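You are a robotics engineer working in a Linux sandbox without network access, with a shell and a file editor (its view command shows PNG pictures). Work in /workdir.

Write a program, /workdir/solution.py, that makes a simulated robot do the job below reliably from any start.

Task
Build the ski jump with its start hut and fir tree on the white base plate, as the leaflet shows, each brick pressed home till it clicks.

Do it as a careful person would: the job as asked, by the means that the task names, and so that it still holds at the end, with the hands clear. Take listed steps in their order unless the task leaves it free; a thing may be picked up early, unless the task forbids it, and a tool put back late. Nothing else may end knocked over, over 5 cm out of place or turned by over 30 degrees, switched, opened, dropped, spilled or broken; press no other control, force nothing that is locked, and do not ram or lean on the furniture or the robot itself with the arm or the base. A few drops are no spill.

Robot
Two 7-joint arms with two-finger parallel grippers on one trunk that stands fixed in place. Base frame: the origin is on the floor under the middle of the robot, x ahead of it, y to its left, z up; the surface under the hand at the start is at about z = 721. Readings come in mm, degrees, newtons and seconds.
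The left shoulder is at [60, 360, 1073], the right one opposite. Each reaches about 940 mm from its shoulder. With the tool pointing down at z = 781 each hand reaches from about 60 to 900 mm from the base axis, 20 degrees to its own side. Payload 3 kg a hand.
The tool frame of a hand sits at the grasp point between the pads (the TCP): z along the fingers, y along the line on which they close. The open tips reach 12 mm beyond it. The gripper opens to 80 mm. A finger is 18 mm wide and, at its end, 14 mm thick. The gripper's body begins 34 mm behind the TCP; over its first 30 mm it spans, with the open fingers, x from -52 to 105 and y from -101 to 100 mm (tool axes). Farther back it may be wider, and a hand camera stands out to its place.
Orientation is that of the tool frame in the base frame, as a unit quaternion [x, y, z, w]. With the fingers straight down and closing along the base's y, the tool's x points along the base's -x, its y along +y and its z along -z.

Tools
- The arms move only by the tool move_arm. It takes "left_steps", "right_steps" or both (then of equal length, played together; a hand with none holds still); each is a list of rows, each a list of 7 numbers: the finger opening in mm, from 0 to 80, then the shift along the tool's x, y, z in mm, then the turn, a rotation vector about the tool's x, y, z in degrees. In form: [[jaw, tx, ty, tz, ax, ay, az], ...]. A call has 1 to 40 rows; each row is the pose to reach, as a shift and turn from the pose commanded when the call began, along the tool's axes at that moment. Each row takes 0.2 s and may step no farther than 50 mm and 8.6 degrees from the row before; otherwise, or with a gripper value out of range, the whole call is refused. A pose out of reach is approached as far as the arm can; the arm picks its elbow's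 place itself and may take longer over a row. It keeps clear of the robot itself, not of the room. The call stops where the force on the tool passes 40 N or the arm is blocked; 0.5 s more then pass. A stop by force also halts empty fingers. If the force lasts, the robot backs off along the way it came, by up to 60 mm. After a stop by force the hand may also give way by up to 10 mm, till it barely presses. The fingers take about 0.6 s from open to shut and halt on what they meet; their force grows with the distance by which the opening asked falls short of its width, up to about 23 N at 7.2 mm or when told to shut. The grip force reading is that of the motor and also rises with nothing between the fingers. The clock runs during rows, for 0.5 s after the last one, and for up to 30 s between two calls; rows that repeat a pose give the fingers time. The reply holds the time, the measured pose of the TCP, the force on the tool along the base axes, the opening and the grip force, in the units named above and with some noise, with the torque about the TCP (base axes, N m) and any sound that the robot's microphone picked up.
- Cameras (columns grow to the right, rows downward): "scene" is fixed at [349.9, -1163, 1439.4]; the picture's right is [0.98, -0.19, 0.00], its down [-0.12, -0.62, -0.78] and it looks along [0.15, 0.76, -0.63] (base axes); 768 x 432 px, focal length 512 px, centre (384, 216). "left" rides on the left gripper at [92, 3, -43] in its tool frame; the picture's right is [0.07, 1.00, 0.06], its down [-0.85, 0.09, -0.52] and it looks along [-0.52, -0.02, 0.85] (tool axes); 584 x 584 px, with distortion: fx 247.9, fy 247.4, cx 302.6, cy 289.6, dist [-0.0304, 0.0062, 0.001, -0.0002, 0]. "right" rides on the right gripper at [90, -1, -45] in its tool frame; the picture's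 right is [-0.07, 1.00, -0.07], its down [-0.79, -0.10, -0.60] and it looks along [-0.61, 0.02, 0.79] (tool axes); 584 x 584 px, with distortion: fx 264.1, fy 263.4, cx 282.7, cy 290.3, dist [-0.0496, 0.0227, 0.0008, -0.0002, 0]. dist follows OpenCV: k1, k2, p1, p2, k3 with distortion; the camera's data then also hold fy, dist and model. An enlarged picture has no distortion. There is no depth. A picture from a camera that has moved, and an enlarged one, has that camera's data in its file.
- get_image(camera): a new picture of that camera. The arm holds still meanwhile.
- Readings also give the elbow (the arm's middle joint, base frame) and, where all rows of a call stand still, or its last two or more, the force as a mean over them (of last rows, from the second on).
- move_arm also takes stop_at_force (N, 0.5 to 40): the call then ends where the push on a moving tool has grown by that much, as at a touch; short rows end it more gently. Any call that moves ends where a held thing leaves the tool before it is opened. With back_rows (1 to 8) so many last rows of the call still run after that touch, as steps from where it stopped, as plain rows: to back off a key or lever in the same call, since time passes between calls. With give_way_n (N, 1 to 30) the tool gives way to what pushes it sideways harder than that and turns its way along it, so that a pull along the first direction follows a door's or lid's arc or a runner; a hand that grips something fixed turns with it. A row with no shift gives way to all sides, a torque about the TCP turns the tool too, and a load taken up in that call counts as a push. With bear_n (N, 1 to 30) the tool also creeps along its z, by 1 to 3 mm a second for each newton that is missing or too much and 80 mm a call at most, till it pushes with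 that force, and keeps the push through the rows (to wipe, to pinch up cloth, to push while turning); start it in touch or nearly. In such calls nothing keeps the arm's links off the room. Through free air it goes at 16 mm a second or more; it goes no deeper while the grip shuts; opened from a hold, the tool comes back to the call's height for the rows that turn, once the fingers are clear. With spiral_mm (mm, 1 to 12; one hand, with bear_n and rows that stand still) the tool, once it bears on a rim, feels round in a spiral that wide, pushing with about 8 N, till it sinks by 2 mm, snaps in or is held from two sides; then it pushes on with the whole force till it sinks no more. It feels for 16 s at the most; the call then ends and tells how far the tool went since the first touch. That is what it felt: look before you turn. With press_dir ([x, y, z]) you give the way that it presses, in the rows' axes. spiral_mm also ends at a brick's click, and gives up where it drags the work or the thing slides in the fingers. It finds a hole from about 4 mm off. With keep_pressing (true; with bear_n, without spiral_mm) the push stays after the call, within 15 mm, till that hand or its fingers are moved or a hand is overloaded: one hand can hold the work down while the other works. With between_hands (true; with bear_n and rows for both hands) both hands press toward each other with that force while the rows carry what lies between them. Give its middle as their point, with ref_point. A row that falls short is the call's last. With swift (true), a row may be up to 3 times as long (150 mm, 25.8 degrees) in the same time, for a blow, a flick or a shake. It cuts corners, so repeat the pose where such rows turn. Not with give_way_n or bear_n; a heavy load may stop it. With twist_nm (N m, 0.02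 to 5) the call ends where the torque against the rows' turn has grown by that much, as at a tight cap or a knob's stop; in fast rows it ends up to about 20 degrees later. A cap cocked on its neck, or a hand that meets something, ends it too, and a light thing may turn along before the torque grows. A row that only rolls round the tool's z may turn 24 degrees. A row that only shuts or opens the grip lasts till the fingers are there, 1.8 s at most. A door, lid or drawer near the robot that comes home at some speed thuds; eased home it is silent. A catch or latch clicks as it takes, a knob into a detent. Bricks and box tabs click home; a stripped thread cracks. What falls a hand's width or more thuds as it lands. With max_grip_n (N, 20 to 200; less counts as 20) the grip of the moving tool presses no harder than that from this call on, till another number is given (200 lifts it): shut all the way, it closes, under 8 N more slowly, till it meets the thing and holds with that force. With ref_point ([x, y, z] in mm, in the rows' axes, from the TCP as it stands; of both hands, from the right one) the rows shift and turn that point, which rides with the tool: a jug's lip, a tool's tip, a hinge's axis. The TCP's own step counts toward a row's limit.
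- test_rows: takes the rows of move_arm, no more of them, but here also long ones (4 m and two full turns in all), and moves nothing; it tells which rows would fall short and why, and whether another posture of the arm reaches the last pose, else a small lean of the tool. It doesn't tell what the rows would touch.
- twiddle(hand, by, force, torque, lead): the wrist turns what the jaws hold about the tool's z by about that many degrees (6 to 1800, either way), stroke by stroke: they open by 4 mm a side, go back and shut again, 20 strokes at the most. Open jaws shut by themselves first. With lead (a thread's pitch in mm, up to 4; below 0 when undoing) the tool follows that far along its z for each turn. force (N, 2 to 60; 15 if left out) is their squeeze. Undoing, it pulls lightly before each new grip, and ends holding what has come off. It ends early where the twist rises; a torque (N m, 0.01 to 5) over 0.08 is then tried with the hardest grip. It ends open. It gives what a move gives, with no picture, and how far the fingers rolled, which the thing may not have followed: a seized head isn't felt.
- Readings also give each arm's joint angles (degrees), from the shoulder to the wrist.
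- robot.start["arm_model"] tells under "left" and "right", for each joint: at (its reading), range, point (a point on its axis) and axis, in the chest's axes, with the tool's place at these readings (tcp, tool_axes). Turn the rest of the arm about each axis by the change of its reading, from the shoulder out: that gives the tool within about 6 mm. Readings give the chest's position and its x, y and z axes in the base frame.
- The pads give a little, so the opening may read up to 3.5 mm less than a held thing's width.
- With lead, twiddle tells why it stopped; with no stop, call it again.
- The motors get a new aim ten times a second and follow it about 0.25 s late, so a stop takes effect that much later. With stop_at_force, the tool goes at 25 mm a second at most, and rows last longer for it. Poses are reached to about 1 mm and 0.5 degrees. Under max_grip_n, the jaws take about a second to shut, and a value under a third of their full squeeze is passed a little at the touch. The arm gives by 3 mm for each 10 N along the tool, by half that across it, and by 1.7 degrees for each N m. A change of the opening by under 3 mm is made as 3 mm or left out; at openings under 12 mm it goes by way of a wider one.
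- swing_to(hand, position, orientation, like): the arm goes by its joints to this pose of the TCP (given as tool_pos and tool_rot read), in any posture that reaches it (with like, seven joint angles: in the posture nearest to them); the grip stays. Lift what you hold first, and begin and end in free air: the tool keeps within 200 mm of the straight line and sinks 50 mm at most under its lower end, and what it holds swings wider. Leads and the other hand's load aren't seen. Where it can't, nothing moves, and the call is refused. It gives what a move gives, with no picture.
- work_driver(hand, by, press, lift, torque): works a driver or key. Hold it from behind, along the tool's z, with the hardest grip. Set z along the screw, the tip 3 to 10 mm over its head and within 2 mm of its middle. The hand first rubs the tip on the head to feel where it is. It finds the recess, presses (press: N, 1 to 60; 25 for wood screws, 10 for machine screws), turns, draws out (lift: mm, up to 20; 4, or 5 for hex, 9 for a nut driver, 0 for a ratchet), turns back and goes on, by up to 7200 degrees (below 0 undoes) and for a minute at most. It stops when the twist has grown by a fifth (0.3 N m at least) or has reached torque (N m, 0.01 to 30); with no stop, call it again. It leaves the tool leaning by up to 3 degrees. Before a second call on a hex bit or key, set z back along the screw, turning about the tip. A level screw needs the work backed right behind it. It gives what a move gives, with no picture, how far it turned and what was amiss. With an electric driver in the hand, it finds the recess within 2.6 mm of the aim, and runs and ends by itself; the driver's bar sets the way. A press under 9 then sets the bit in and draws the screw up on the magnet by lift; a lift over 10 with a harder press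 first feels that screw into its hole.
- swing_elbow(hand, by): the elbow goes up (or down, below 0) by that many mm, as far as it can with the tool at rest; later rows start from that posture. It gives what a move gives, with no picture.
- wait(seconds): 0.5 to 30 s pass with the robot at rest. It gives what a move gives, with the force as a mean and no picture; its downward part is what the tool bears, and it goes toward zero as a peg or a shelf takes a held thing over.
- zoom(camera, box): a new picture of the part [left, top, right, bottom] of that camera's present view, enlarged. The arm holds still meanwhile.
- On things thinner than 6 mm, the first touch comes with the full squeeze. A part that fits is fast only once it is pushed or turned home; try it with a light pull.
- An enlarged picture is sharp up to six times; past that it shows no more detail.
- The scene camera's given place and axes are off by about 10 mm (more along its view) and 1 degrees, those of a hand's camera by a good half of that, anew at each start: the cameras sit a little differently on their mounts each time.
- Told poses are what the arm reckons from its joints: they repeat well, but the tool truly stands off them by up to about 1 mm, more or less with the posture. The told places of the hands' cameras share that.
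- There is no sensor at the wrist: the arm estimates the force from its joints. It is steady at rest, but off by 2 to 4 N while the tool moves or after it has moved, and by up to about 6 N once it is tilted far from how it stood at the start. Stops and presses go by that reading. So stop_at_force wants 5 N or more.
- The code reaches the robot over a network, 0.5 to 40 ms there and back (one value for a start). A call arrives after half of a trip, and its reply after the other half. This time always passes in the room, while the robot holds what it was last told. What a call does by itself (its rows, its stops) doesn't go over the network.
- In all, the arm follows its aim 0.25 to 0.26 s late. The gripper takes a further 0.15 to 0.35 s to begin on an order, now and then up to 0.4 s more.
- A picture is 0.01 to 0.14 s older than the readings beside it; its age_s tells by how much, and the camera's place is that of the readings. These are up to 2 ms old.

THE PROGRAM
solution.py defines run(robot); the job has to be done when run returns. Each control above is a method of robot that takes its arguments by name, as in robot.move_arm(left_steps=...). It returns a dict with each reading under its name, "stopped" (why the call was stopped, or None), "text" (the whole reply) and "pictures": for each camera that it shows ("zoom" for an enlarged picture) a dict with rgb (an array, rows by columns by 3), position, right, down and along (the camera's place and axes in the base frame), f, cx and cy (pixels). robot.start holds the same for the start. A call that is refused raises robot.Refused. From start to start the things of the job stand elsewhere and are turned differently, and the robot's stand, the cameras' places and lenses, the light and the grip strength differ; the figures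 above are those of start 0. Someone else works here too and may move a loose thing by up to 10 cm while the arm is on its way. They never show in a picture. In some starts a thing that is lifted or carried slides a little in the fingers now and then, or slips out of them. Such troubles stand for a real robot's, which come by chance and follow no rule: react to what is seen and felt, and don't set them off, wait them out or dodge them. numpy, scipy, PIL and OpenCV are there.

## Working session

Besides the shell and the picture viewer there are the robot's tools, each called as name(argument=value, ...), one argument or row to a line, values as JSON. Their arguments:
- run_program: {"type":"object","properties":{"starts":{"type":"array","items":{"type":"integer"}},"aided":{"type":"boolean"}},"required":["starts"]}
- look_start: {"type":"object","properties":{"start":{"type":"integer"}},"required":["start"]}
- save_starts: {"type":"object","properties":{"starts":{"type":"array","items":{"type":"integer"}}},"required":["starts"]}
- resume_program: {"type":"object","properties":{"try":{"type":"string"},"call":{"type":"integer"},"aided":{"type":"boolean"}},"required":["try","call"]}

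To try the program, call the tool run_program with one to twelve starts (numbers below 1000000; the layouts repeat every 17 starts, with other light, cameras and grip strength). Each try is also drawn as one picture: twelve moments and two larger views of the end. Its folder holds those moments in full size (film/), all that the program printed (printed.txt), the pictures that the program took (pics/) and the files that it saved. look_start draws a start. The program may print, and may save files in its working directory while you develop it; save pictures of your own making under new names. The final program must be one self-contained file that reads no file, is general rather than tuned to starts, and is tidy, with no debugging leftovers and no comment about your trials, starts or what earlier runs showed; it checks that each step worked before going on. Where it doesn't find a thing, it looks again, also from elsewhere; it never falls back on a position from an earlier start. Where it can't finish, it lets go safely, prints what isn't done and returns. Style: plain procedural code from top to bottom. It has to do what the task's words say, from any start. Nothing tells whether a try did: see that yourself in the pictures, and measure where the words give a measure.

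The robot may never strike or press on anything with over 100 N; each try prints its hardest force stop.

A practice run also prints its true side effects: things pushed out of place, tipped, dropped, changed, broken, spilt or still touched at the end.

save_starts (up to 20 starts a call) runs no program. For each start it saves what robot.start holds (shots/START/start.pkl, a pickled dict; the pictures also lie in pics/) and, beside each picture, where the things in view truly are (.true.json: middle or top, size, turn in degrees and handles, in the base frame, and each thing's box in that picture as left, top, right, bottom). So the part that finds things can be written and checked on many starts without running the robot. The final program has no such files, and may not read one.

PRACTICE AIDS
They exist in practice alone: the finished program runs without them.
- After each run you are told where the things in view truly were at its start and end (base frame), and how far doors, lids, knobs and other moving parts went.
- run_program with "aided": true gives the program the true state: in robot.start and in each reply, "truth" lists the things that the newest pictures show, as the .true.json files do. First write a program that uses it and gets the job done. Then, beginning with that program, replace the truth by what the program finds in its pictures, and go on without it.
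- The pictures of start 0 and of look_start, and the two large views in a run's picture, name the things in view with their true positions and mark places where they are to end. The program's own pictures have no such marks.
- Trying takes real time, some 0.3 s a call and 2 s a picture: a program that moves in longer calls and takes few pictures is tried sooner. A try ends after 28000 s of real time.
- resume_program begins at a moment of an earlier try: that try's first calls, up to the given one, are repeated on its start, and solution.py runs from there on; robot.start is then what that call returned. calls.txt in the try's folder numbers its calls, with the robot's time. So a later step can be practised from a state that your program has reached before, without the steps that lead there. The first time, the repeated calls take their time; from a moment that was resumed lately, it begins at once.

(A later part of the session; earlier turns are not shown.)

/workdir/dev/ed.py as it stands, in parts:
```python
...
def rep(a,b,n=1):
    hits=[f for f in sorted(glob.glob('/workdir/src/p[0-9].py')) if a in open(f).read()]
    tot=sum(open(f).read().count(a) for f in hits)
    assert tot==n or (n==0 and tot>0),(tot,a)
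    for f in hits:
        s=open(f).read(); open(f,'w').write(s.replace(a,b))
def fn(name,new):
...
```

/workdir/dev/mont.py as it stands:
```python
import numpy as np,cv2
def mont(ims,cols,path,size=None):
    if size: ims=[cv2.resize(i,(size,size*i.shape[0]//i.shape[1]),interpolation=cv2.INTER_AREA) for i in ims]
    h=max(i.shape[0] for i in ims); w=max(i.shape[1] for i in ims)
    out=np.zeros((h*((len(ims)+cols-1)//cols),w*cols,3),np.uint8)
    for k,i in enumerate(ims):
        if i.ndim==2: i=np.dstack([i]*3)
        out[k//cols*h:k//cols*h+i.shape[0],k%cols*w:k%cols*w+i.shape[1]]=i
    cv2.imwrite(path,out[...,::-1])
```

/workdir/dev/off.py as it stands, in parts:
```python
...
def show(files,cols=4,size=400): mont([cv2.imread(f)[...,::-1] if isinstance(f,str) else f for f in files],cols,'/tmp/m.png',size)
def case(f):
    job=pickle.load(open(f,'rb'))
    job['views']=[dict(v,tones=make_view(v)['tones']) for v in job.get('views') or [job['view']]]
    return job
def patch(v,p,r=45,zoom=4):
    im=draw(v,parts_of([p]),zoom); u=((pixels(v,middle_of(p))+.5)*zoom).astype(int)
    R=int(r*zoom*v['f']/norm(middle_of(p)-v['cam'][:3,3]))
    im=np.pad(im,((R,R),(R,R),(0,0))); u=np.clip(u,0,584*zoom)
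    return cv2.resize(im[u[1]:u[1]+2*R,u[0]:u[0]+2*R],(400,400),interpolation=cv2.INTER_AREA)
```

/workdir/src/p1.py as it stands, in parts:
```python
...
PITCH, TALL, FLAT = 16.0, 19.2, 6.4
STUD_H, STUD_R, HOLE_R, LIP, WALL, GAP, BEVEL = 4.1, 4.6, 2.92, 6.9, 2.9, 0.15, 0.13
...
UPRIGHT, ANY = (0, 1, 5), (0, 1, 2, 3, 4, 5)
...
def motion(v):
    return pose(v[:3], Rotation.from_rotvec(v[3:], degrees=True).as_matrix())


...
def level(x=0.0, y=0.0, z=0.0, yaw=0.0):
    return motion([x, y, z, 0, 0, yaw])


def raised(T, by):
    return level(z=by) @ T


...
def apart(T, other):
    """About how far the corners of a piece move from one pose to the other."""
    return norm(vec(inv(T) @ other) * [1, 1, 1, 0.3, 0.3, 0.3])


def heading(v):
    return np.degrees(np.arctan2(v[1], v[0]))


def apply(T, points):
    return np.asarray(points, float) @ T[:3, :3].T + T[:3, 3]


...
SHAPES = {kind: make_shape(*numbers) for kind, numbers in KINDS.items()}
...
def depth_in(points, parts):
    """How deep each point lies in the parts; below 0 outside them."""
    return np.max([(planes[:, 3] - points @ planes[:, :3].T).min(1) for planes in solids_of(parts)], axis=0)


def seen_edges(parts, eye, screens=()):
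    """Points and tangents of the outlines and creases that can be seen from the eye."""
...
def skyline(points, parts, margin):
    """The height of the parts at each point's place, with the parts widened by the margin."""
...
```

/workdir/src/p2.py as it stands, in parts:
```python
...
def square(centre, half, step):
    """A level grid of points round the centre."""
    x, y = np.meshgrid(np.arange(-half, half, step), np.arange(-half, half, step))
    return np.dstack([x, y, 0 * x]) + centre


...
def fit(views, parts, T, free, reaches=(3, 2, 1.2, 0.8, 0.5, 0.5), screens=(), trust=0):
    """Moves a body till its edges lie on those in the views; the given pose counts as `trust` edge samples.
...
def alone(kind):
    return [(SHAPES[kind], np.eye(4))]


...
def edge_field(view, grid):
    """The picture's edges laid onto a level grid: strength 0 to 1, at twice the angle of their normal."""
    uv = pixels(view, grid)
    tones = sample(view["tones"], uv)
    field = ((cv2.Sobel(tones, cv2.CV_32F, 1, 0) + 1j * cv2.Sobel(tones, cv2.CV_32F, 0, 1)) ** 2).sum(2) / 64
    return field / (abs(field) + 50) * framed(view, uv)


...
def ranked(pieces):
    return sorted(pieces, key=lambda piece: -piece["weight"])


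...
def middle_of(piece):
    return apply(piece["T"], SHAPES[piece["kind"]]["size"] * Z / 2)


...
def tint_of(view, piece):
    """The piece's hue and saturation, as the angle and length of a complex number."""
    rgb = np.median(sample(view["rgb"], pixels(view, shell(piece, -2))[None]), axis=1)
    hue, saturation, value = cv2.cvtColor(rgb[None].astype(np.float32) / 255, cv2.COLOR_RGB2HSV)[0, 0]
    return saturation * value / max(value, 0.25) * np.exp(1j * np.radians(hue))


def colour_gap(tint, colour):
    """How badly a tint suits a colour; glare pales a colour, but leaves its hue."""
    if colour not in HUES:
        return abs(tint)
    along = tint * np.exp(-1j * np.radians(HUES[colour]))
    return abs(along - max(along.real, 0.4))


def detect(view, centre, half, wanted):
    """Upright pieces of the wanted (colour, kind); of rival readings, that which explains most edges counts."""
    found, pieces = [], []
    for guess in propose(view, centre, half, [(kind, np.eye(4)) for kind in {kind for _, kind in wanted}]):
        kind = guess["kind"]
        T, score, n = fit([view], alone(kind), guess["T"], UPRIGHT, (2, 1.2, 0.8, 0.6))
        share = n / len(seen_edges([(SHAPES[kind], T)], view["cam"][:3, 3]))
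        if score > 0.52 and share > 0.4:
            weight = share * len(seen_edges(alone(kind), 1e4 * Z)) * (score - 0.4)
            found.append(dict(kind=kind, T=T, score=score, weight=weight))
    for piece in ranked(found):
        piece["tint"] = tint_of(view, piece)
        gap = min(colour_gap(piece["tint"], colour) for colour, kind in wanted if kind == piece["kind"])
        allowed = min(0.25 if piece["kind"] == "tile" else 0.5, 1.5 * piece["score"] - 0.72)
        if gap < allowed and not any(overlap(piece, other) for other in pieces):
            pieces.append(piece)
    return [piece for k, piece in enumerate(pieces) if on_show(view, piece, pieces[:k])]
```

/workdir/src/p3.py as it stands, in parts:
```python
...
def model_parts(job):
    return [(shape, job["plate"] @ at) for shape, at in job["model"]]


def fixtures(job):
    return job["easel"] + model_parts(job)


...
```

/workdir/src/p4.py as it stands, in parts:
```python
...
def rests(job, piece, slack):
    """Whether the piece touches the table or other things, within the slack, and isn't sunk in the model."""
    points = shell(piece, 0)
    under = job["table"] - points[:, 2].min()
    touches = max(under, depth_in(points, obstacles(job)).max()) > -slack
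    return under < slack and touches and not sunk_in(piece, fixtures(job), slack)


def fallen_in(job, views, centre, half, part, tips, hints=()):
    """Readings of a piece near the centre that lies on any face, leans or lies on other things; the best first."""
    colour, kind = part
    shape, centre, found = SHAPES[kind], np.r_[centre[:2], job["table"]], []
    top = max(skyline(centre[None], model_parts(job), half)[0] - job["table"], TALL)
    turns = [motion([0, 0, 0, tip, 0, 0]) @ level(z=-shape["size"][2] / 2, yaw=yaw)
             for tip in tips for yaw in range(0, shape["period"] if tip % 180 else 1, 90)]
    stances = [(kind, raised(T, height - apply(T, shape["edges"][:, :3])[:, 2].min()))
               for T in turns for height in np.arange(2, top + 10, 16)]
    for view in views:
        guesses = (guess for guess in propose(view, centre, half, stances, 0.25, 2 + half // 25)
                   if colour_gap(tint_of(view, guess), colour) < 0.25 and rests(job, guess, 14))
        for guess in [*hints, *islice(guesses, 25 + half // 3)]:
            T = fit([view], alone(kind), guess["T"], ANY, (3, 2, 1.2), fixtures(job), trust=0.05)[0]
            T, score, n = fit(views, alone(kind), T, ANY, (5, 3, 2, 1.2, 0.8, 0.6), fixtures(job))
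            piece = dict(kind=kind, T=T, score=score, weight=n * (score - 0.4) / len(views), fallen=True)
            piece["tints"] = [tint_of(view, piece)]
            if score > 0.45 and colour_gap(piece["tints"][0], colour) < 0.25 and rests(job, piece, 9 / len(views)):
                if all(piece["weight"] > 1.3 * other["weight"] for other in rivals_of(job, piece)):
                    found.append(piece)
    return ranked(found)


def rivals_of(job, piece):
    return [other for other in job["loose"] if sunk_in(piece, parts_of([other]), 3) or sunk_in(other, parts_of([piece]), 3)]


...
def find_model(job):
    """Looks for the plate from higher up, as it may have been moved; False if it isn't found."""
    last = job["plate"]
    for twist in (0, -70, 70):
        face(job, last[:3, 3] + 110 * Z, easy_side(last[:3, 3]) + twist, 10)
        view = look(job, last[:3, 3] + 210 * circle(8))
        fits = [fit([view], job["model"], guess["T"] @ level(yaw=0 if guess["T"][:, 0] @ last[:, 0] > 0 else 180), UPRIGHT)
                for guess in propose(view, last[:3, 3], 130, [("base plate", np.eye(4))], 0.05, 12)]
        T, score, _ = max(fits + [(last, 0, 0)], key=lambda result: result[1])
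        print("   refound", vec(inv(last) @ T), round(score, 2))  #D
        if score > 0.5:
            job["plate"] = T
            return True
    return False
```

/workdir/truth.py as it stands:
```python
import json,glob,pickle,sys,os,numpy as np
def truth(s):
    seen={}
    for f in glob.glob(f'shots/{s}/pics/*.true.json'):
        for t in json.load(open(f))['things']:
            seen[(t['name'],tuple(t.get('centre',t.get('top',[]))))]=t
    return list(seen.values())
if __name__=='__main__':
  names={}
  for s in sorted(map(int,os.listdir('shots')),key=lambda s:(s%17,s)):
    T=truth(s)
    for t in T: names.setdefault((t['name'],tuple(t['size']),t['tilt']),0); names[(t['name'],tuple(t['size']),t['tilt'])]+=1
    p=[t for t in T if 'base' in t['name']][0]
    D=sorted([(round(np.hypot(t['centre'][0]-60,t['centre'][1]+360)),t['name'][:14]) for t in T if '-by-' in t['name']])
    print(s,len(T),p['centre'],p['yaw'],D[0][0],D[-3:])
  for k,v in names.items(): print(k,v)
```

```bash
cd /workdir && ls; ls -d runs/* 2>/dev/null | tail -12; cat dev/mk.sh dev/stress.py dev/tail.py dev/ev dev/lg dev/off.py dev/ed.py
```

```text
__pycache__
dev
pics
rect.py
runs
shots
solution.py
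src
start0
truth.py
runs/018_start0
runs/018_start1
runs/018_start4
runs/019_start0
runs/019_start2
runs/019_start4
runs/019_start5
runs/020_start0
runs/021_start0
runs/021_start2
runs/021_start5
runs/021_start6
#!/bin/bash
cd /workdir
cat src/p[0-9].py > solution.py
if [ "$1" = final ]; then sed -i '/#D$/d' solution.py; else cat dev/tail.py $@ >> solution.py; fi
python -m pyflakes solution.py 2>/dev/null; python -m py_compile solution.py; wc -l solution.py

_set_in = set_in
_dropped = set()
def set_in(job, step):
    k = len(job["model"]) - 1
    rng = np.random.default_rng([k, int(job["lens"]["f"] * 1000)])
    if k not in _dropped and rng.random() < 0.4:
        _dropped.add(k)
        hover = raised(job["plate"] @ seat_of(step) @ inv(job["held"]["T"]), 28)
        path = route(job, hover, 40)
        n = max(1, int(round(len(path) * rng.uniform(0.15, 1.0) ** 0.6)))
        tilt = rng.choice([0, 0, 25, 40])
        move(job, path[:n], hold=1)
        T = raised(job["aim"], tilt / 2) @ motion([0, 0, 0, 0, tilt, 0])
        move(job, [T], hold=1)
        print("   INJECT", n, len(path), tilt, apply(inv(job["plate"]), T[:3, 3]))
        if job["held"]:
            job["trail"].append((job["held"]["kind"], job["tool"][:3, 3]))
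        job["held"] = None
        move(job, [T], job["reply"]["right_opening"] + 6, hold=3)
        return False
    return _set_in(job, step)


np.set_printoptions(suppress=True, precision=2, linewidth=200)
_run = run
def run(robot):
    import traceback
    try:
        _run(robot)
    except Exception:
        print(traceback.format_exc())
    print(' ' * 2500)
def dump(job, **more):
    import pickle
    name = f'job{len(job["model"]) - 1:02d}' + (f'_{job["reply"]["clock"]:.0f}' if more else '')
    slim = lambda view: {k: v for k, v in view.items() if k != "tones"}
    if "view" in more: more["views"] = [more.pop("view")]
    if more: more["views"] = [slim(v) for v in more["views"]]
    pickle.dump({k: v for k, v in job.items() if k not in ('robot', 'lens', 'reply')} | more, open(name + '.pkl', 'wb'))
#!/usr/bin/env python
import re,sys,glob
for d in sorted(sum([glob.glob(f'/workdir/runs/{a}*') for a in sys.argv[1:]],[])):
    t=open(d+'/printed.txt').read(); print('==',d.split('/')[-1])
    t=re.sub(r' +',' ',t).replace('[ ','[').replace('. ',' ').replace('.]',']').replace(' ]',']')
    head,*steps=t.split('\nSTEP ')
    for k,s in enumerate([head]+steps):
        ev=[]
        for l in s.split('\n')[1:]:
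            l=l.strip(); w=l.split(' ')[0]
            if k==0 and w not in('missing','STOP','The','Traceback','File','Not') and 'Error' not in l: continue
            if w=='search': ev.append('srch')
            elif w=='STOP': ev.append('STOP '+l.split()[1]+(' limit' if 'limit' in l else ' touch' if 'asked' in l else ' slip' if 'left the' in l else l[10:70])+' r'+''.join(re.findall(r'row (\d+)',l)))
            elif w=='put': ev.append('put '+l.split(' up ')[1].split(' ')[0])
            elif w=='INJECT': ev.append('INJ')
            elif w in('hint','fallen'):
                b=re.findall(r'\[([^\]]*)\]',l); ev.append(f"{w} {b[0]} u{b[1].split()[-1]} {l.split(']')[-1].strip()}")
            elif w=='refound':
                b=[float(x) for x in re.findall(r'\[([^\]]*)\]',l)[0].split()]
                if max(map(abs,b))>3 or float(l.split()[-1])<.6: ev.append(l)
            elif w in('gone','new','LOST','missing','Not','The','Traceback','File','no','A','swing','CHECK') or 'Error' in l: ev.append(l[:60])
        n=s.count(' dab '); m=s.count(' seated ')
        if n>1: ev.append(f'dabs {n}')
        if m>1: ev.append(f'seated {m}')
        if ev and ev!=['put 1.0']: print(f'{k-1} '+(' '.join(re.findall(r"'([^']*)'",s.split('\n')[0])[1:])+' '+s.split('\n')[0].split()[-1].split('.')[0] if k else ''),'|'.join(ev)[:700])
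#!/bin/bash
cut -c1-230 /workdir/runs/$1/printed.txt | grep -v '^ *$' | sed 's/  */ /g; s/\[ /[/g; s/\. / /g; s/\.\]/]/g'
import glob,json,time,pickle,sys
for f in sorted(glob.glob('/workdir/src/p[0-9].py')): exec(compile(open(f).read(),f,'exec'))
exec(open('/workdir/dev/mont.py').read())
sys.path.insert(0,'/workdir')
from truth import truth
np.set_printoptions(suppress=True,precision=2,linewidth=170)
def load(f):
    p=json.load(open(f[:-4]+'.json')); p['rgb']=np.ascontiguousarray(cv2.imread(f)[...,::-1]); return make_view(p)
def zooms(d): return [load(f) for f in sorted(glob.glob(f'/workdir/runs/{d}/pics/*_zoom.png'))]
def draw(view,parts,zoom=1,col=(0,255,255),im=None):
    if im is None: im=cv2.resize(view['rgb'],None,fx=zoom,fy=zoom,interpolation=cv2.INTER_CUBIC)
    if parts:
      uv=pixels(view,seen_edges(parts,view['cam'][:3,3],view['screens'])[:,:3])
      for u in (uv+.5)*zoom-.5:
        if abs(u).max()<5000: cv2.circle(im,tuple(int(a) for a in np.round(u*8)),6,col,-1,cv2.LINE_AA,3)
    return im
import re
def calls(d): return [(int(a),float(b),c) for a,b,c in re.findall(r'(\d+) ([\d.]+) s (\w+)',open(f'/workdir/runs/{d}/calls.txt').read())]
def jobof(d,k): return pickle.load(open(f'/workdir/runs/{d}/job{k:02d}.pkl','rb'))
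def zfile(d,n): return sorted(glob.glob(f'/workdir/runs/{d}/pics/*_zoom.png'),key=lambda f:int(f.split('/')[-1].split('_')[0]))[n]
def zview(d,n,job,jaw=40,mg=2):
    v=load(zfile(d,n)); v['tool']=v['told']@inv(job['mount']); v['cam']=v['told']@job['fix']; v['screens']=[(hand_shape(jaw,mg),v['tool'])]; return v
def step_zoom(d):
    clocks=[float(l.split()[-1]) for l in open(f'/workdir/runs/{d}/printed.txt') if l.startswith('STEP')]
    C=calls(d); out=[]
    for c in clocks:
        k=max(i for i,a in enumerate(C) if a[1]<=c+.051 and a[2]=='move_arm')
        out.append(sum(a[2]=='zoom' for a in C[:k+2])-1)
    return out
def at_time(d,t0,t1):
    return [zfile(d,k) for k,t in enumerate([t for n,t,c in calls(d) if c=='zoom']) if t0<=t<=t1]
def show(files,cols=4,size=400): mont([cv2.imread(f)[...,::-1] if isinstance(f,str) else f for f in files],cols,'/tmp/m.png',size)
def case(f):
    job=pickle.load(open(f,'rb'))
    job['views']=[dict(v,tones=make_view(v)['tones']) for v in job.get('views') or [job['view']]]
    return job
def patch(v,p,r=45,zoom=4):
    im=draw(v,parts_of([p]),zoom); u=((pixels(v,middle_of(p))+.5)*zoom).astype(int)
    R=int(r*zoom*v['f']/norm(middle_of(p)-v['cam'][:3,3]))
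    im=np.pad(im,((R,R),(R,R),(0,0))); u=np.clip(u,0,584*zoom)
    return cv2.resize(im[u[1]:u[1]+2*R,u[0]:u[0]+2*R],(400,400),interpolation=cv2.INTER_AREA)
import glob
def rep(a,b,n=1):
    hits=[f for f in sorted(glob.glob('/workdir/src/p[0-9].py')) if a in open(f).read()]
    tot=sum(open(f).read().count(a) for f in hits)
    assert tot==n or (n==0 and tot>0),(tot,a)
    for f in hits:
        s=open(f).read(); open(f,'w').write(s.replace(a,b))
def fn(name,new):
    import re
    for f in sorted(glob.glob('/workdir/src/p[0-9].py')):
        s=open(f).read(); m=re.search(r'^def '+name+r'\(.*?(?=\n\n\n|\n\n\Z|\n\Z)',s,re.S|re.M)
        if m:
            e=m.end()+(3 if not new.strip() and s[m.end():m.end()+3]=='\n\n\n' else 0)
            open(f,'w').write(s[:m.start()]+new.strip('\n')+s[e:]); return
    raise KeyError(name)
```

```bash
cd /workdir && dev/ev 021; dev/lg 021_start0 | awk '/STEP.*tile/,0' | cut -c1-170 | head -60
```

```text
== 021_start0
-1  missing [] 19 66.7
0 2x4 brick 66 seated 2
2 2x4 brick 135 dabs 2
3 2x3 slope 164 dabs 3
4 2x2 brick 193 dabs 3
6 tile 247 LOST 261.8 ('tile', array([582.1, -520.3, 771.8])) True 0.0|STOP 261.8 slip r21|srch|hint 572 -516 751 u0.94 0.77 23 15|hint 520 -456 787 u-0.92 0.51 13 4|hint 558 -493 753 u0.89 0.5 6 1|fallen 580 -517 738 u0.82 0.47 5|srch|hint 570 -515 747 u0.98 0.8 25 13|fallen 580 -517 735 u0.99 0.77 29|put 1.0|put 1.0|Not built in: blue tile, blue 2x3 slope, yellow 3x4 plate, o
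== 021_start2
-1  missing [] 19 62.8
0 2x4 brick 62 put 1.0|gone 2x4 brick [506.55 -429.69]|new 2x4 brick [510 -428 92] 0.86 0 0.05 []
4 2x2 brick 204 INJ|srch|hint 467 -301 735 u-1 0.86 78 9|fallen 467 -301 735 u-1 0.88 88|put -0.14|srch|srch|hint 566 -446 747 u0.4 0.7 49 4|hint 678 -449 736 u0.92 0.47 12 2|hint 597 -488 740 u0.98 0.46 11 1|srch|srch|hint 671 -681 740 u0.02 0.97 39 2|fallen 671 -682 737 u-0.01 0.74 49|put 0.97
5 2x3 slope 413 gone 2x3 slope [485.44 -113.69]|srch|new 2x3 slope [526 -189 105] 0.92 -132 0.69 []
6 tile 454 INJ|srch|hint 599 -464 736 u-1 0.88 60 11|fallen 600 -464 734 u-1 0.79 49|put -0.26|no put down {'T': array([[0.57, -0.5 , 0.65, 698.04],|put -0.26|srch|hint 707 -673 733 u0.46 0.97 28 3|fallen 706 -672 729 u-0 0.75 27|put 0.92|srch|new tile [656 -675 150] 0.91 -136 0.71 []|LOST 644.1 ('tile', array([612.3, -462.2, 750.2])) True 0.0|STOP 644.1 slip r8|srch|gone window [523.68 -519.71]|hint 603 -461 738 u-1 0.84 55 18|fallen 604 -462 735 u-1 0.79 48|put -0.25|refound [-7.23 3.98 0 0 0 -0.55] 0.71|srch|hint 713 -669 732 u0.5 0.96 28 5|fallen 711 -667 729 u-0 0.79 30|put 0.97|put 1.0|gone tile [506.75 -483.06]|new tile [503 -477 30] 0.89 -134 0.89 []|put 1.0|put 1.0|Not built in: blue tile, blu
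== 021_start5
-1  missing [] 19 58.9
0 2x4 brick 58 put 1.0|dabs 2
2 2x4 brick 146 INJ|srch|hint 562 -392 763 u1 0.81 131 40|fallen 563 -392 762 u1 0.78 129
5 2x3 slope 276 INJ|srch|hint 518 -502 743 u-0.02 0.79 55 15|fallen 520 -503 739 u-0 0.71 47|put 0.87|srch|new 2x3 slope [442 -276 -158] 0.83 -132 0.77 []
6 tile 380 INJ|srch|new tile [414 -392 57] 0.83 -137 0.82 []|fallen 414 -393 727 u-1 0.76 50|put -0.25|srch|hint 457 -337 738 u0.11 0.91 26 5|fallen 460 -336 731 u-0 0.81 35|put 0.94|srch|new tile [455 -330 28] 0.91 -139 0.83 []|seated 2
7 2x3 slope 552 INJ|srch|new 2x3 slope [579 -535 45] 0.61 -133 0.8 []|fallen 580 -533 736 u0.99 0.69 52|put 1.0
8 3x4 plate 650 INJ|srch|new 3x4 plate [348 -264 80] 0.82 44 0.78 []
11 window 743 INJ|srch|hint 504 -174 733 u0 0.94 51 13|fallen 504 -174 731 u0.01 0.78 56|put 0.98
12 2x2 brick 830 INJ|srch|hint 664 -489 743 u1 0.8 72 16|fallen 663 -489 743 u1 0.66 50
13 2x4 plate 895 INJ|srch|hint 655 -430 771 u0.48 0.88 115 25|hint 598 -391 823 u0.48 0.85 108 24|hint 608 -421 778 u0.48 0.75 84 19|srch|hint 528 -418 759 u0.4 0.77 80 23|hint 491 -390 800 u0.4 0.72 77 17|hint 505 -397 779 u0.4 0.68 67 13|srch|hint 824 -399 753 u-0.9 0.75 69 10|hint 831 -426 764 u-0.87 0.65 67 8|hint 858 -445 835 u-0.14 0.56 50 6|srch|hint 581 -505 754 u0.46 0.72 91 28|hint 538 -434 774 u0.48 0.68 79 20|hint 547 -420 747 u0.48 0.63 64 16|srch|hint 670 -136 750 u-0.81 0.61 42 3|hint 690 -179 780 u-0.9 0.61 31 2|hint 678 -164 762 u-0.81 0.56 31 1|srch|srch|hint 503 -400 770 u0.49 0.64 12 1|srch|srch|hint 834 -464 772 u0.49 0.81 20 1|srch|srch|hint 288 197 739 u0.5 0.48 7 4|srch|hint 170 -172 
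== 021_start6
-1  missing [] 19 80.7
1 2x2 brick 131 INJ|srch|hint 568 -466 744 u-1 0.72 68 19|fallen 567 -466 749 u-1 0.78 69|no put down {'cost': inf}|no put down {'cost': inf}|no put down {'cost': inf}|no put down {'cost': inf}|no put down {'cost': inf}|no put down {'cost': inf}|no put down {'cost': inf}|no put down {'cost': inf}|no put down {'cost': inf}|no put down {'cost': inf}|no put down {'cost': inf}|no put down {'cost': inf}|no put down {'cost': inf}|no put down {'cost': inf}|STOP 195.3 touch r9|Not built in: grey 2x2 brick, red 2x4 brick, blue 2x3 slope,
STEP ('blue', 'tile', 9.5, 2, 0, 90) 247.3
 take tile [349.04 -336.78 721.48 0 0 94.09] twist -46 cost 2.73 jaw 46 up [0 0 -1]
 at [345 -338 789] off [-0.3 -0.6 -0.2 0.2 0 0.2] tw -46 [-3 6 3 174 -13 1 9]
 seen [0.07 -0 0.04 0 0 0.09] 0.91 0.55
 down [0.09 -0.59 -0.48 -0.23 -0.01 -0.07] [1.1 -0.2 -0.5]
 shut 31.3 23.6 [1.1 -0.2 -0.6]
 LOST 261.8 ('tile', array([582.1, -520.3, 771.8])) True 0.0
 STOP 261.8 stopped in row 21 (right hand): the held thing left the tool; the commanded pose is now the measured one [582.1 -520.3 771.8] [0.4 0 -0.4]
 at [582 -520 772] off [0.6 -0.5 0.5 -0.2 0.1 -0.1] tw 102 [-46 35 26 124 -34 28 -123]
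 at [583 -448 999] off [0 -0.5 0.2 -0.1 -0.2 0.1] tw -1 [-31 6 24 121 -10 61 -36]
 refound [0.05 -0 0 0 0 -0.09] 0.77
 at [539 -500 1042] off [-0.3 -0.2 0.1 -0 -0.2 0.2] tw -45 [-35 -7 18 131 3 56 -2]
search [587.38 -513.21 721.48]
 hint ('blue', 'tile') [572 -516 751] [-0.19 0.27 0.94] 0.77 23 15
 at [566 -489 917] off [-0.2 -0.5 -0.1 0.1 0.1 0.1] tw -118 [-31 9 18 133 -12 37 83]
 at [550 -533 917] off [0 -0.4 -0.2 -0.1 0 -0 ] tw 3 [-51 9 30 136 -1 34 -48]
 at [597 -529 917] off [-0.4 -0.4 0.4 -0 0.2 0 ] tw 116 [-62 23 46 120 -19 50 -148]
 hint ('blue', 'tile') [520 -456 787] [0.3 0.25 -0.92] 0.51 13 4
 at [511 -429 953] off [-0.3 0.1 0.2 -0.2 -0.1 -0.1] tw -118 [-51 -8 44 145 1 39 74]
 at [499 -475 953] off [0.2 -0.4 0.1 -0.2 0 0 ] tw 3 [-37 -7 22 147 10 37 -56]
 at [546 -467 953] off [-0.2 -0.4 -0.2 0.1 -0.1 0 ] tw 116 [-31 3 18 133 1 49 -162]
 hint ('blue', 'tile') [558 -493 753] [-0.43 -0.14 0.89] 0.5 6 1
 at [550 -467 919] off [-0.7 -0.6 0.3 0.1 -0.1 -0.2] tw -118 [-27 5 15 138 -10 36 82]
 at [536 -511 919] off [-0.3 -0 0.1 0.3 -0.2 -0.2] tw 3 [-36 5 18 140 5 33 -52]
 at [583 -506 919] off [-0.1 -1 0.4 -0.1 -0 0.1] tw 116 [-44 15 29 124 -8 47 -156]
 fallen [580 -517 738] [0.37 -0.44 0.82] 0.47 5
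 at [457 -408 1041] off [-0.3 -0.5 -0.1 0.1 0 -0 ] tw -20 [-45 -30 37 147 20 59 -41]
search [507.38 -413.21 721.48]
 hint ('blue', 'tile') [570 -515 747] [-0.12 0.17 0.98] 0.8 25 13
 at [563 -487 912] off [-0.5 -0.2 -0.6 0.1 -0 0.1] tw -118 [-67 15 54 133 -27 39 93]
 at [547 -532 913] off [-0.7 -0.4 0.3 -0.2 -0.1 0 ] tw 3 [-97 32 76 134 -43 43 -19]
 at [595 -528 914] off [-0.3 -0.6 0.6 0.2 0 -0 ] tw 116 [-87 56 79 116 -58 70 -124]
 fallen [580 -517 735] [0.11 -0.13 0.99] 0.77 29
 at [659 -360 1093] off [-0.6 -0.3 0.2 -0.1 0.2 0.2] tw 0 [-68 29 80 103 -30 74 -25]
 swung [4.0, 8.2, -4.2, 104.8, 0.6, 67.2, -45.4]
 take 2x2 slope [519.17 -549.91 721.48 0 0 93.22] twist -109 cost -0.16 jaw 41 up [0 0 -1]
 at [521 -556 789] off [1.7 0.7 -0.2 0.1 -0.1 0.1] tw -109 [-3 25 -18 135 21 22 48]
 seen [0.3 -0.6 -0.15 0 0 0.05] 0.82 0.24
 down [0.61 1.9 0.41 -0.08 0.08 -0.05] [-0.5 -1 -1 ]
 shut 31.6 23.2 [-0.6 -1 -0.9]
 at [593 -653 786] off [0.5 0.6 -0.8 0.2 -0.4 0.2] tw -106 [-10 38 -18 113 22 32 47]
 put down [592.38 -647.07 721.48 0 0 90 ] up 1.0 [0 0 -1]
 unload [-0.5 -0.4 -0.7]
 take window [640.16 -576.49 721.48 0 0 129.72] twist -75 cost -0.85 jaw 29 up [0 0 -1]
 at [642 -576 790] off [1.5 0.6 0.3 0.1 -0 -0 ] tw -75 [-10 38 -10 110 12 33 22]
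 seen [-0.1 -1.2 -0.17 0 0 0.06] 0.81 0.66
 down [-0.51 1.08 -0.01 -0.1 0.05 0.19] [-0.5 -0.9 -0.2]
 shut 14.9 23.0 [-0.5 -0.9 -0.2]
 at [683 -638 787] off [1 0.5 0.1 -0.2 -0.3 -0 ] tw -81 [-13 46 -12 94 14 40 28]
 put down [682.12 -637.77 721.48 0 0 120 ] up 1.0 [0 0 -1]
 unload [-0.9 -0.5 -0.5]
Not built in: blue tile, blue 2x3 slope, yellow 3x4 plate, orange 2x2 slope, red window, red window, brown 2x2 brick, black 2x4 plate, red 2x2 slope, red 2x2 slope, green
```

```bash
cd /workdir && ls runs/021_start0/*.pkl runs/021_start2/*.pkl runs/021_start6/*.pkl| tr '\n' ' '; cat > /tmp/a.py <<'E'
exec(open('/workdir/dev/off.py').read())
fs=sorted(glob.glob('/workdir/runs/021_start0/job06_*.pkl'))
ims=[]
for f in fs:
    j=case(f)
    if len(j['views'])==3: ims+= [v['rgb'] for v in j['views']]; print(f)
show(ims[:3]+ims[-3:],3,500)
E
python /tmp/a.py
```

```text
runs/021_start0/job00.pkl runs/021_start0/job01.pkl runs/021_start0/job02.pkl runs/021_start0/job03.pkl runs/021_start0/job04.pkl runs/021_start0/job05.pkl runs/021_start0/job06.pkl runs/021_start0/job06_270.pkl runs/021_start0/job06_285.pkl runs/021_start0/job06_304.pkl runs/021_start0/job06_323.pkl runs/021_start0/job06_332.pkl runs/021_start0/job06_347.pkl runs/021_start2/job00.pkl runs/021_start2/job01.pkl runs/021_start2/job02.pkl runs/021_start2/job03.pkl runs/021_start2/job04.pkl runs/021_start2/job04_228.pkl runs/021_start2/job04_243.pkl runs/021_start2/job04_280.pkl runs/021_start2/job04_284.pkl runs/021_start2/job04_299.pkl runs/021_start2/job04_318.pkl runs/021_start2/job04_338.pkl runs/021_start2/job04_346.pkl runs/021_start2/job04_350.pkl runs/021_start2/job04_364.pkl runs/021_start2/job05.pkl runs/021_start2/job06.pkl runs/021_start2/job06_479.pkl runs/021_start2/job06_494.pkl runs/021_start2/job06_532.pkl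 runs/021_start2/job06_546.pkl runs/021_start2/job06_652.pkl runs/021_start2/job06_667.pkl runs/021_start2/job06_698.pkl runs/021_start2/job06_712.pkl runs/021_start6/job00.pkl runs/021_start6/job01.pkl runs/021_start6/job01_154.pkl runs/021_start6/job01_168.pkl /workdir/runs/021_start0/job06_285.pkl
/workdir/runs/021_start0/job06_304.pkl
/workdir/runs/021_start0/job06_323.pkl
/workdir/runs/021_start0/job06_347.pkl
```

View /tmp/m.png

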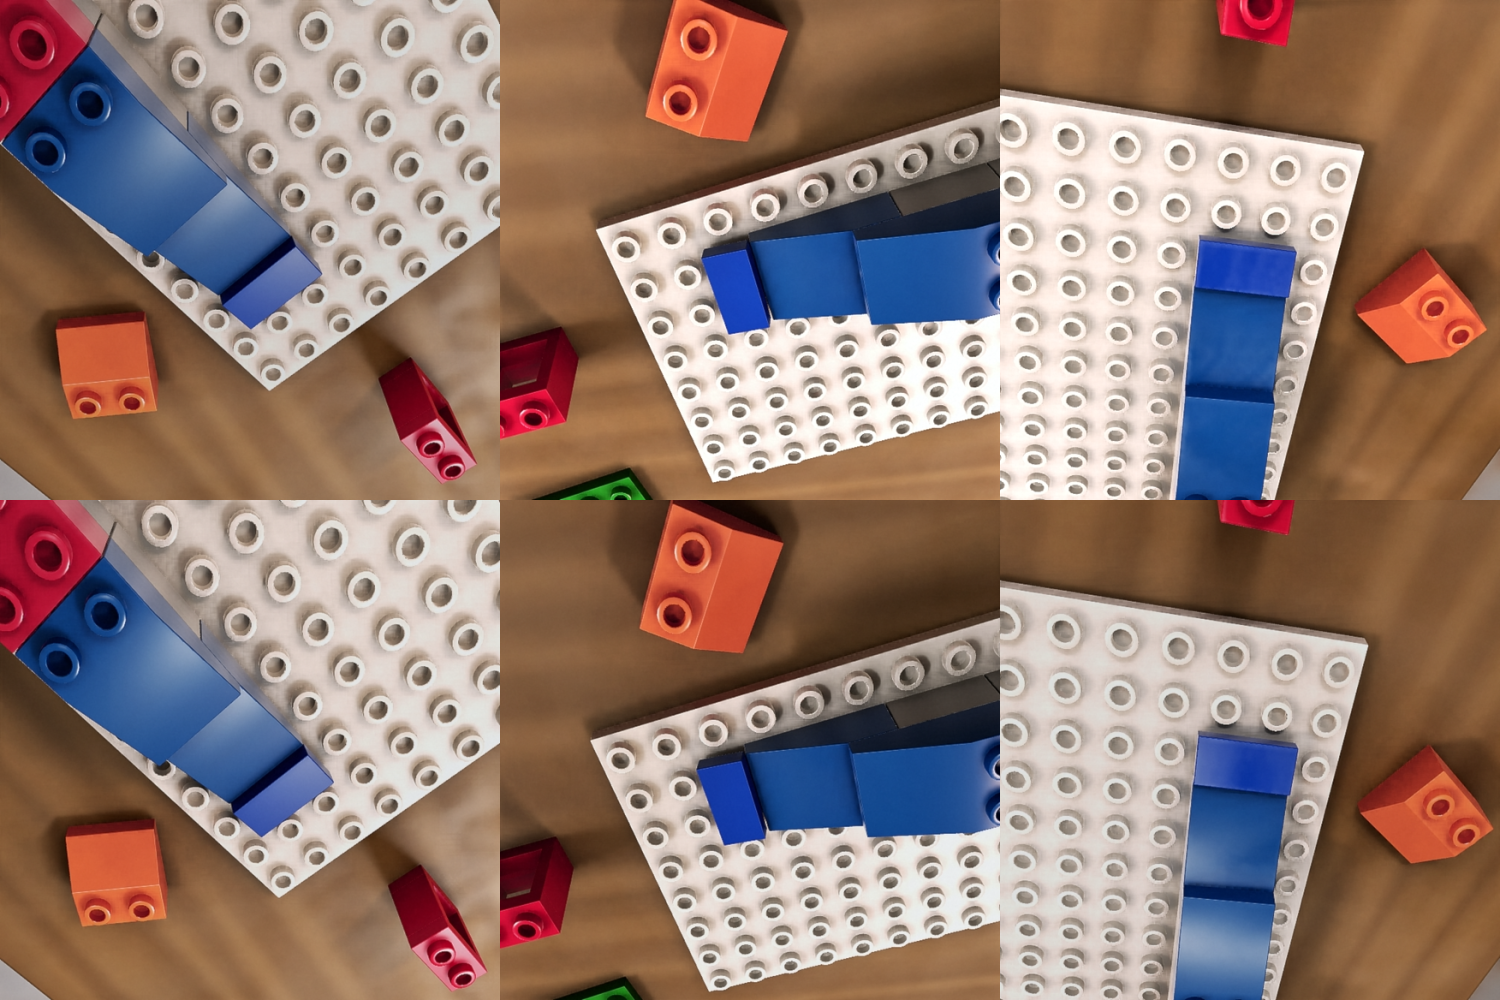

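```bash
cd /workdir && cat > /tmp/a.py <<'E'
exec(open('/workdir/dev/off.py').read())
fs=sorted(glob.glob('/workdir/runs/021_start5/job13_*.pkl'),key=lambda f:int(f.split('_')[-1][:-4]))
ims=[]
for f in fs[:5]:
    j=case(f); print(f,len(j['views']))
    if len(j['views'])==1: ims.append(j['views'][0]['rgb']); v0=j['views'][0]
    else: ims.append(patch(v0,j['hint'],70))
j=case(fs[1]); ims+=[v['rgb'] for v in j['views']]
show(ims,4,400)
print([t for t in j['views'][0]['truth'] if 'black' in str(t)])
E
python /tmp/a.py; cat dev/*fall* 2>/dev/null | head -50; ls dev
```

```text
/workdir/runs/021_start5/job13_919.pkl 1
/workdir/runs/021_start5/job13_938.pkl 3
/workdir/runs/021_start5/job13_962.pkl 3
/workdir/runs/021_start5/job13_990.pkl 3
/workdir/runs/021_start5/job13_1004.pkl 1
[{'name': 'black two-by-four building plate', 'centre': [629.0, -419.0, 750.0], 'size': [64.0, 32.0, 11.0], 'yaw': 101.0, 'tilt': 90, 'foot_top_z': [735.0, 766.0]}]
E0.pkl
base0.py
cal.pkl
e1.py
e2.py
e3.py
e4.py
e5.py
e6.py
e7.py
ed.py
ev
g1.py
g2.py
g3.py
g4.py
lg
mk.sh
mont.py
off.py
stress.py
t1.py
t2.py
t3.py
t4.py
t5.py
t6.py
t7.py
t8.py
tail.py
vis0.py
```

View /tmp/m.png

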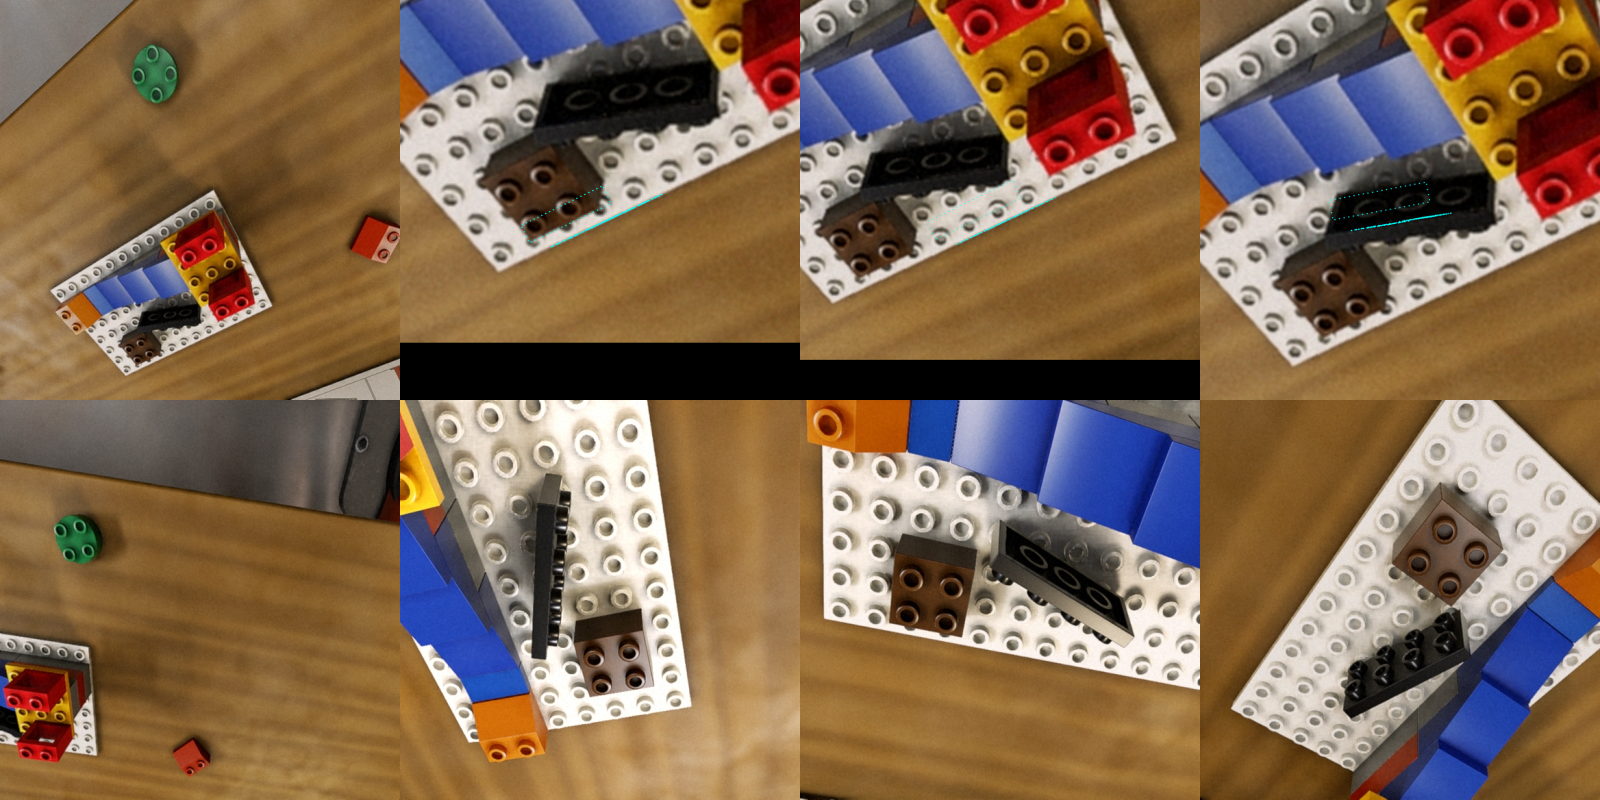

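```bash
cd /workdir && mkdir -p bak && cp -r src bak/src_021 && cat > /tmp/e.py <<'E'
exec(open('/workdir/dev/ed.py').read())
fn('propose','''
def propose(views, centre, half, stances, least=0.35, count=8, rise=0, known=()):
    """Likely poses near the centre for each (kind, way to lie), by sliding its top edges over the pictures.

    It is tried up to `rise` higher too; the edges of the known parts don't count.
    """
    cell = np.array([1.25, 1.25, FLAT / 3])
    outlines = [seen_edges([(SHAPES[kind], stance)], 1e4 * Z) for kind, stance in stances]
    points = np.vstack(outlines)[:, :3] / cell
    pad, depth = int(norm(points[:, :2], axis=1).max()) + 2, int(rise / cell[2]) + 1
    grid = square(centre, half + pad * cell[0], cell[0])
    floor = skyline(grid.reshape(-1, 3), known, 1).reshape(grid.shape[:2]) + 1 - centre[2]
    field = np.array([np.mean([edge_field(view, grid + Z * height) for view in views], axis=0) * (height > floor)
                      for height in cell[2] * np.arange(points[:, 2].max() + depth + 1)])
    maps = [(-100 * field * np.complex64(np.exp(-1j * np.pi * slant / 6))).real.astype(np.int16) for slant in range(12)]
    n, proposals = len(grid) - 2 * pad, []
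    for (kind, stance), edges in zip(stances, outlines):
        shape, edges = SHAPES[kind], edges[abs(edges[:, 5]) < 0.75]
        edges = edges[np.linspace(0, len(edges) - 1, int(4 * np.sqrt(len(edges)))).astype(int)]
        yaws = np.arange(0, shape["period"] if abs(stance[2, 2]) > 0.99 else 360, 260 / norm(shape["size"][:2]))
        totals = np.zeros((len(yaws), depth, n, n), np.int16)
        for total, yaw in zip(totals, yaws):
            turn = level(yaw=yaw)
            cells = np.round(apply(turn, edges[:, :3]) / cell).astype(int) + [pad, pad, 0]
            slants = np.round(heading(apply(turn, edges[:, 3:]).T) / 15).astype(int) % 12
            for (i, j, k), slant in zip(cells.tolist(), slants.tolist()):
                total += maps[slant][k:k + depth, j:j + n, i:i + n]
        best = totals.max(0)
        for _ in range(count):
            k, j, i = np.unravel_index(best.argmax(), best.shape)
            merit = best[k, j, i] / (100 * len(edges))
            if merit < least:
                break
            T = level(*grid[j + pad, i + pad] + k * cell * Z, yaws[totals[:, k, j, i].argmax()]) @ stance
            proposals.append(dict(kind=kind, T=T, weight=merit * np.sqrt(len(edges))))
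            best[:, max(j - 6, 0):j + 7, max(i - 6, 0):i + 7] = 0
    return ranked(proposals)
''')
rep('in propose(view, centre, half, [(kind','in propose([view], centre, half, [(kind')
rep('in propose(view, last[:3, 3]','in propose([view], last[:3, 3]')
fn('fallen_in','''
def fallen_in(job, views, centre, half, part):
    """Readings of a piece near the centre that lies on any face, leans or lies on other things; the best first."""
    colour, kind = part
    shape, found = SHAPES[kind], []
    rise = max(skyline(centre[None], model_parts(job), half + 15)[0] - centre[2], TALL + STUD_H)
    turns = [motion([0, 0, 0, tip, 0, 0]) @ level(z=-shape["size"][2] / 2, yaw=yaw)
             for tip in range(0, 181, 15) for yaw in range(0, shape["period"] if tip % 180 else 1, 90)]
    stances = [(kind, raised(T, -apply(T, shape["edges"][:, :3])[:, 2].min())) for T in turns]
    guesses = (guess for guess in propose(views, centre, half, stances, 0.2, 3, rise, model_parts(job))
               if min(colour_gap(tint_of(view, guess), colour) for view in views) < 0.25 and rests(job, guess, 10))
    for k, guess in enumerate(islice(guesses, 20)):
        T, score, n = fit(views, alone(kind), guess["T"], ANY, (4, 3, 2, 1.2, 0.8, 0.6), fixtures(job))
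        piece = dict(kind=kind, T=T, score=score, weight=n * (score - 0.4) / len(views), fallen=True, k=k, w=guess["weight"])
        piece["tints"] = [min((tint_of(view, piece) for view in views), key=lambda tint: colour_gap(tint, colour))]
        if score > 0.4 and colour_gap(piece["tints"][0], colour) < 0.2 and rests(job, piece, 3):
            if all(piece["weight"] > 1.3 * other["weight"] for other in rivals_of(job, piece)):
                found.append(piece)
    return ranked(found)
''')
E
python /tmp/e.py; cat > dev/h1.py <<'E'
exec(open('/workdir/dev/off.py').read())
from multiprocessing import Pool
cv2.setNumThreads(1)
NAME={"2x4 brick":"two-by-four building brick","2x2 brick":"two-by-two building brick"}
def truths(j):
    col,kind=j['part']; sz=sorted(SHAPES[kind]['size'][:2]); out=[]
    for v in j['views']:
        for t in v['truth'] or []:
            if col in t['name'] and 'size' in t and norm(np.sort(t['size'][:2])-sz)<4 and ('slop' in t['name'])==('slope' in kind) and ('round' in t['name'])==('round' in kind) and t not in out: out.append(t)
    return out
def one(f):
    j=case(f)
    if len(j['views'])<3: return
    for p in j['loose']: p.setdefault('fallen',False)
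    place=middle_of(j['hint']) if 'hint' in j else j['place']
    t0=time.time(); r=fallen_in(j,j['views'],np.r_[place[:2],j['table']],45,j['part']); dt=time.time()-t0
    ts=[t for t in truths(j) if norm((t.get('centre',t.get('top'))-place)[:2])<55 and depth_in(np.array([t.get('centre',t.get('top'))]),model_parts(j))[0]<0]
    s=f"{f[14:-4]} {' '.join(j['part'])} T{[t.get('tilt',0) for t in ts]} {dt:.0f}s"
    last=None
    for p in r:
        if last is None or (norm(middle_of(p)-middle_of(last))>3 or p['T'][:3,2]@last['T'][:3,2]<.9):
            e=min([norm((t.get('centre',t.get('top'))-middle_of(p))) for t in ts]+[99])
            s+=f" | e{e:.0f} t{np.degrees(np.arccos(p['T'][2,2])):.0f} s{p['score']:.2f} w{p['weight']:.0f} k{min(q['k'] for q in r if apart(q['T'],p['T'])<2)} {p['w']:.1f}"
            if last is not None: break
            last=p
    return s
if __name__=='__main__':
    fs=sorted(sum([glob.glob(f'/workdir/runs/{a}/job*_*.pkl') for a in sys.argv[1:]],[]))
    with Pool(2) as P:
        for s in P.imap(one,fs):
            if s: print(s,flush=True)
E
OMP_NUM_THREADS=1 python dev/h1.py '021*' '020*'
```

```text
021_start0/job06_285 blue tile T[10] 1s | e3 t38 s0.46 w5 k2 3.6 | e57 t48 s0.43 w2 k7 3.0
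021_start0/job06_304 blue tile T[] 2s | e99 t106 s0.43 w2 k2 3.6 | e99 t74 s0.43 w1 k4 3.4
021_start0/job06_323 blue tile T[10] 1s | e4 t36 s0.49 w7 k5 3.3
021_start0/job06_347 blue tile T[10] 1s | e1 t10 s0.76 w25 k0 4.0 | e3 t36 s0.43 w2 k3 3.5
021_start2/job04_243 grey 2x2 brick T[] 1s | e99 t180 s0.89 w84 k1 5.3
021_start2/job04_299 grey 2x2 brick T[] 1s
021_start2/job04_318 grey 2x2 brick T[] 1s
021_start2/job04_338 grey 2x2 brick T[] 1s
021_start2/job04_364 grey 2x2 brick T[90] 1s | e2 t90 s0.72 w48 k2 2.7 | e2 t90 s0.49 w13 k0 1.9
021_start2/job06_494 blue tile T[180] 1s | e1 t179 s0.81 w54 k2 4.7 | e1 t1 s0.82 w30 k3 4.6
021_start2/job06_546 blue tile T[90] 1s | e1 t90 s0.75 w27 k5 3.4 | e1 t90 s0.80 w26 k0 4.3
021_start2/job06_667 blue tile T[180] 1s | e1 t179 s0.78 w51 k0 4.8 | e1 t1 s0.81 w25 k2 4.6
021_start2/job06_712 blue tile T[90] 1s | e0 t90 s0.79 w30 k0 3.5 | e0 t93 s0.58 w17 k2 4.3
021_start5/job02_185 red 2x4 brick T[1] 3s | e3 t1 s0.78 w129 k0 5.9 | e16 t1 s0.56 w57 k4 3.7
021_start5/job05_318 blue 2x3 slope T[90] 3s | e2 t90 s0.63 w41 k0 5.1 | e5 t91 s0.52 w16 k1 3.1
021_start5/job06_425 blue tile T[180] 1s | e1 t179 s0.76 w50 k0 5.4 | e1 t2 s0.82 w33 k3 4.4
021_start5/job06_482 blue tile T[90] 1s | e1 t90 s0.74 w31 k1 4.5 | e8 t90 s0.55 w9 k12 3.0
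021_start5/job07_599 blue 2x3 slope T[8] 3s | e3 t8 s0.70 w52 k0 4.6
021_start5/job11_784 red window T[90] 1s | e2 t90 s0.70 w44 k0 5.2
021_start5/job12_868 brown 2x2 brick T[0] 1s | e3 t0 s0.66 w50 k0 4.9
021_start5/job13_1024 black 2x4 plate T[] 9s
021_start5/job13_1050 black 2x4 plate T[] 8s
021_start5/job13_1076 black 2x4 plate T[] 7s
021_start5/job13_1109 black 2x4 plate T[] 2s
021_start5/job13_1127 black 2x4 plate T[] 2s
021_start5/job13_1143 black 2x4 plate T[] 2s | e99 t92 s0.51 w14 k5 3.7
021_start5/job13_1169 black 2x4 plate T[] 3s
021_start5/job13_1192 black 2x4 plate T[] 8s
021_start5/job13_1218 black 2x4 plate T[] 8s
021_start5/job13_1248 black 2x4 plate T[] 2s
021_start5/job13_1267 black 2x4 plate T[] 2s
021_start5/job13_1287 black 2x4 plate T[] 2s
021_start5/job13_1315 black 2x4 plate T[] 7s
021_start5/job13_1348 black 2x4 plate T[] 2s
021_start5/job13_1380 black 2x4 plate T[] 2s
021_start5/job13_1397 black 2x4 plate T[] 2s
021_start5/job13_1405 black 2x4 plate T[] 2s
021_start5/job13_1437 black 2x4 plate T[] 2s
021_start5/job13_1456 black 2x4 plate T[] 2s
021_start5/job13_1476 black 2x4 plate T[] 8s
021_start5/job13_1503 black 2x4 plate T[] 3s
021_start5/job13_1526 black 2x4 plate T[] 2s
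021_start5/job13_938 black 2x4 plate T[90] 4s | e1 t93 s0.44 w9 k4 3.6
021_start5/job13_962 black 2x4 plate T[90] 8s | e9 t90 s0.44 w9 k9 3.2 | e0 t81 s0.43 w6 k13 3.1
021_start5/job13_990 black 2x4 plate T[90] 8s | e2 t90 s0.67 w60 k2 3.6 | e11 t90 s0.43 w7 k10 3.1
021_start6/job01_168 grey 2x2 brick T[179] 1s | e3 t179 s0.78 w69 k1 4.6
```

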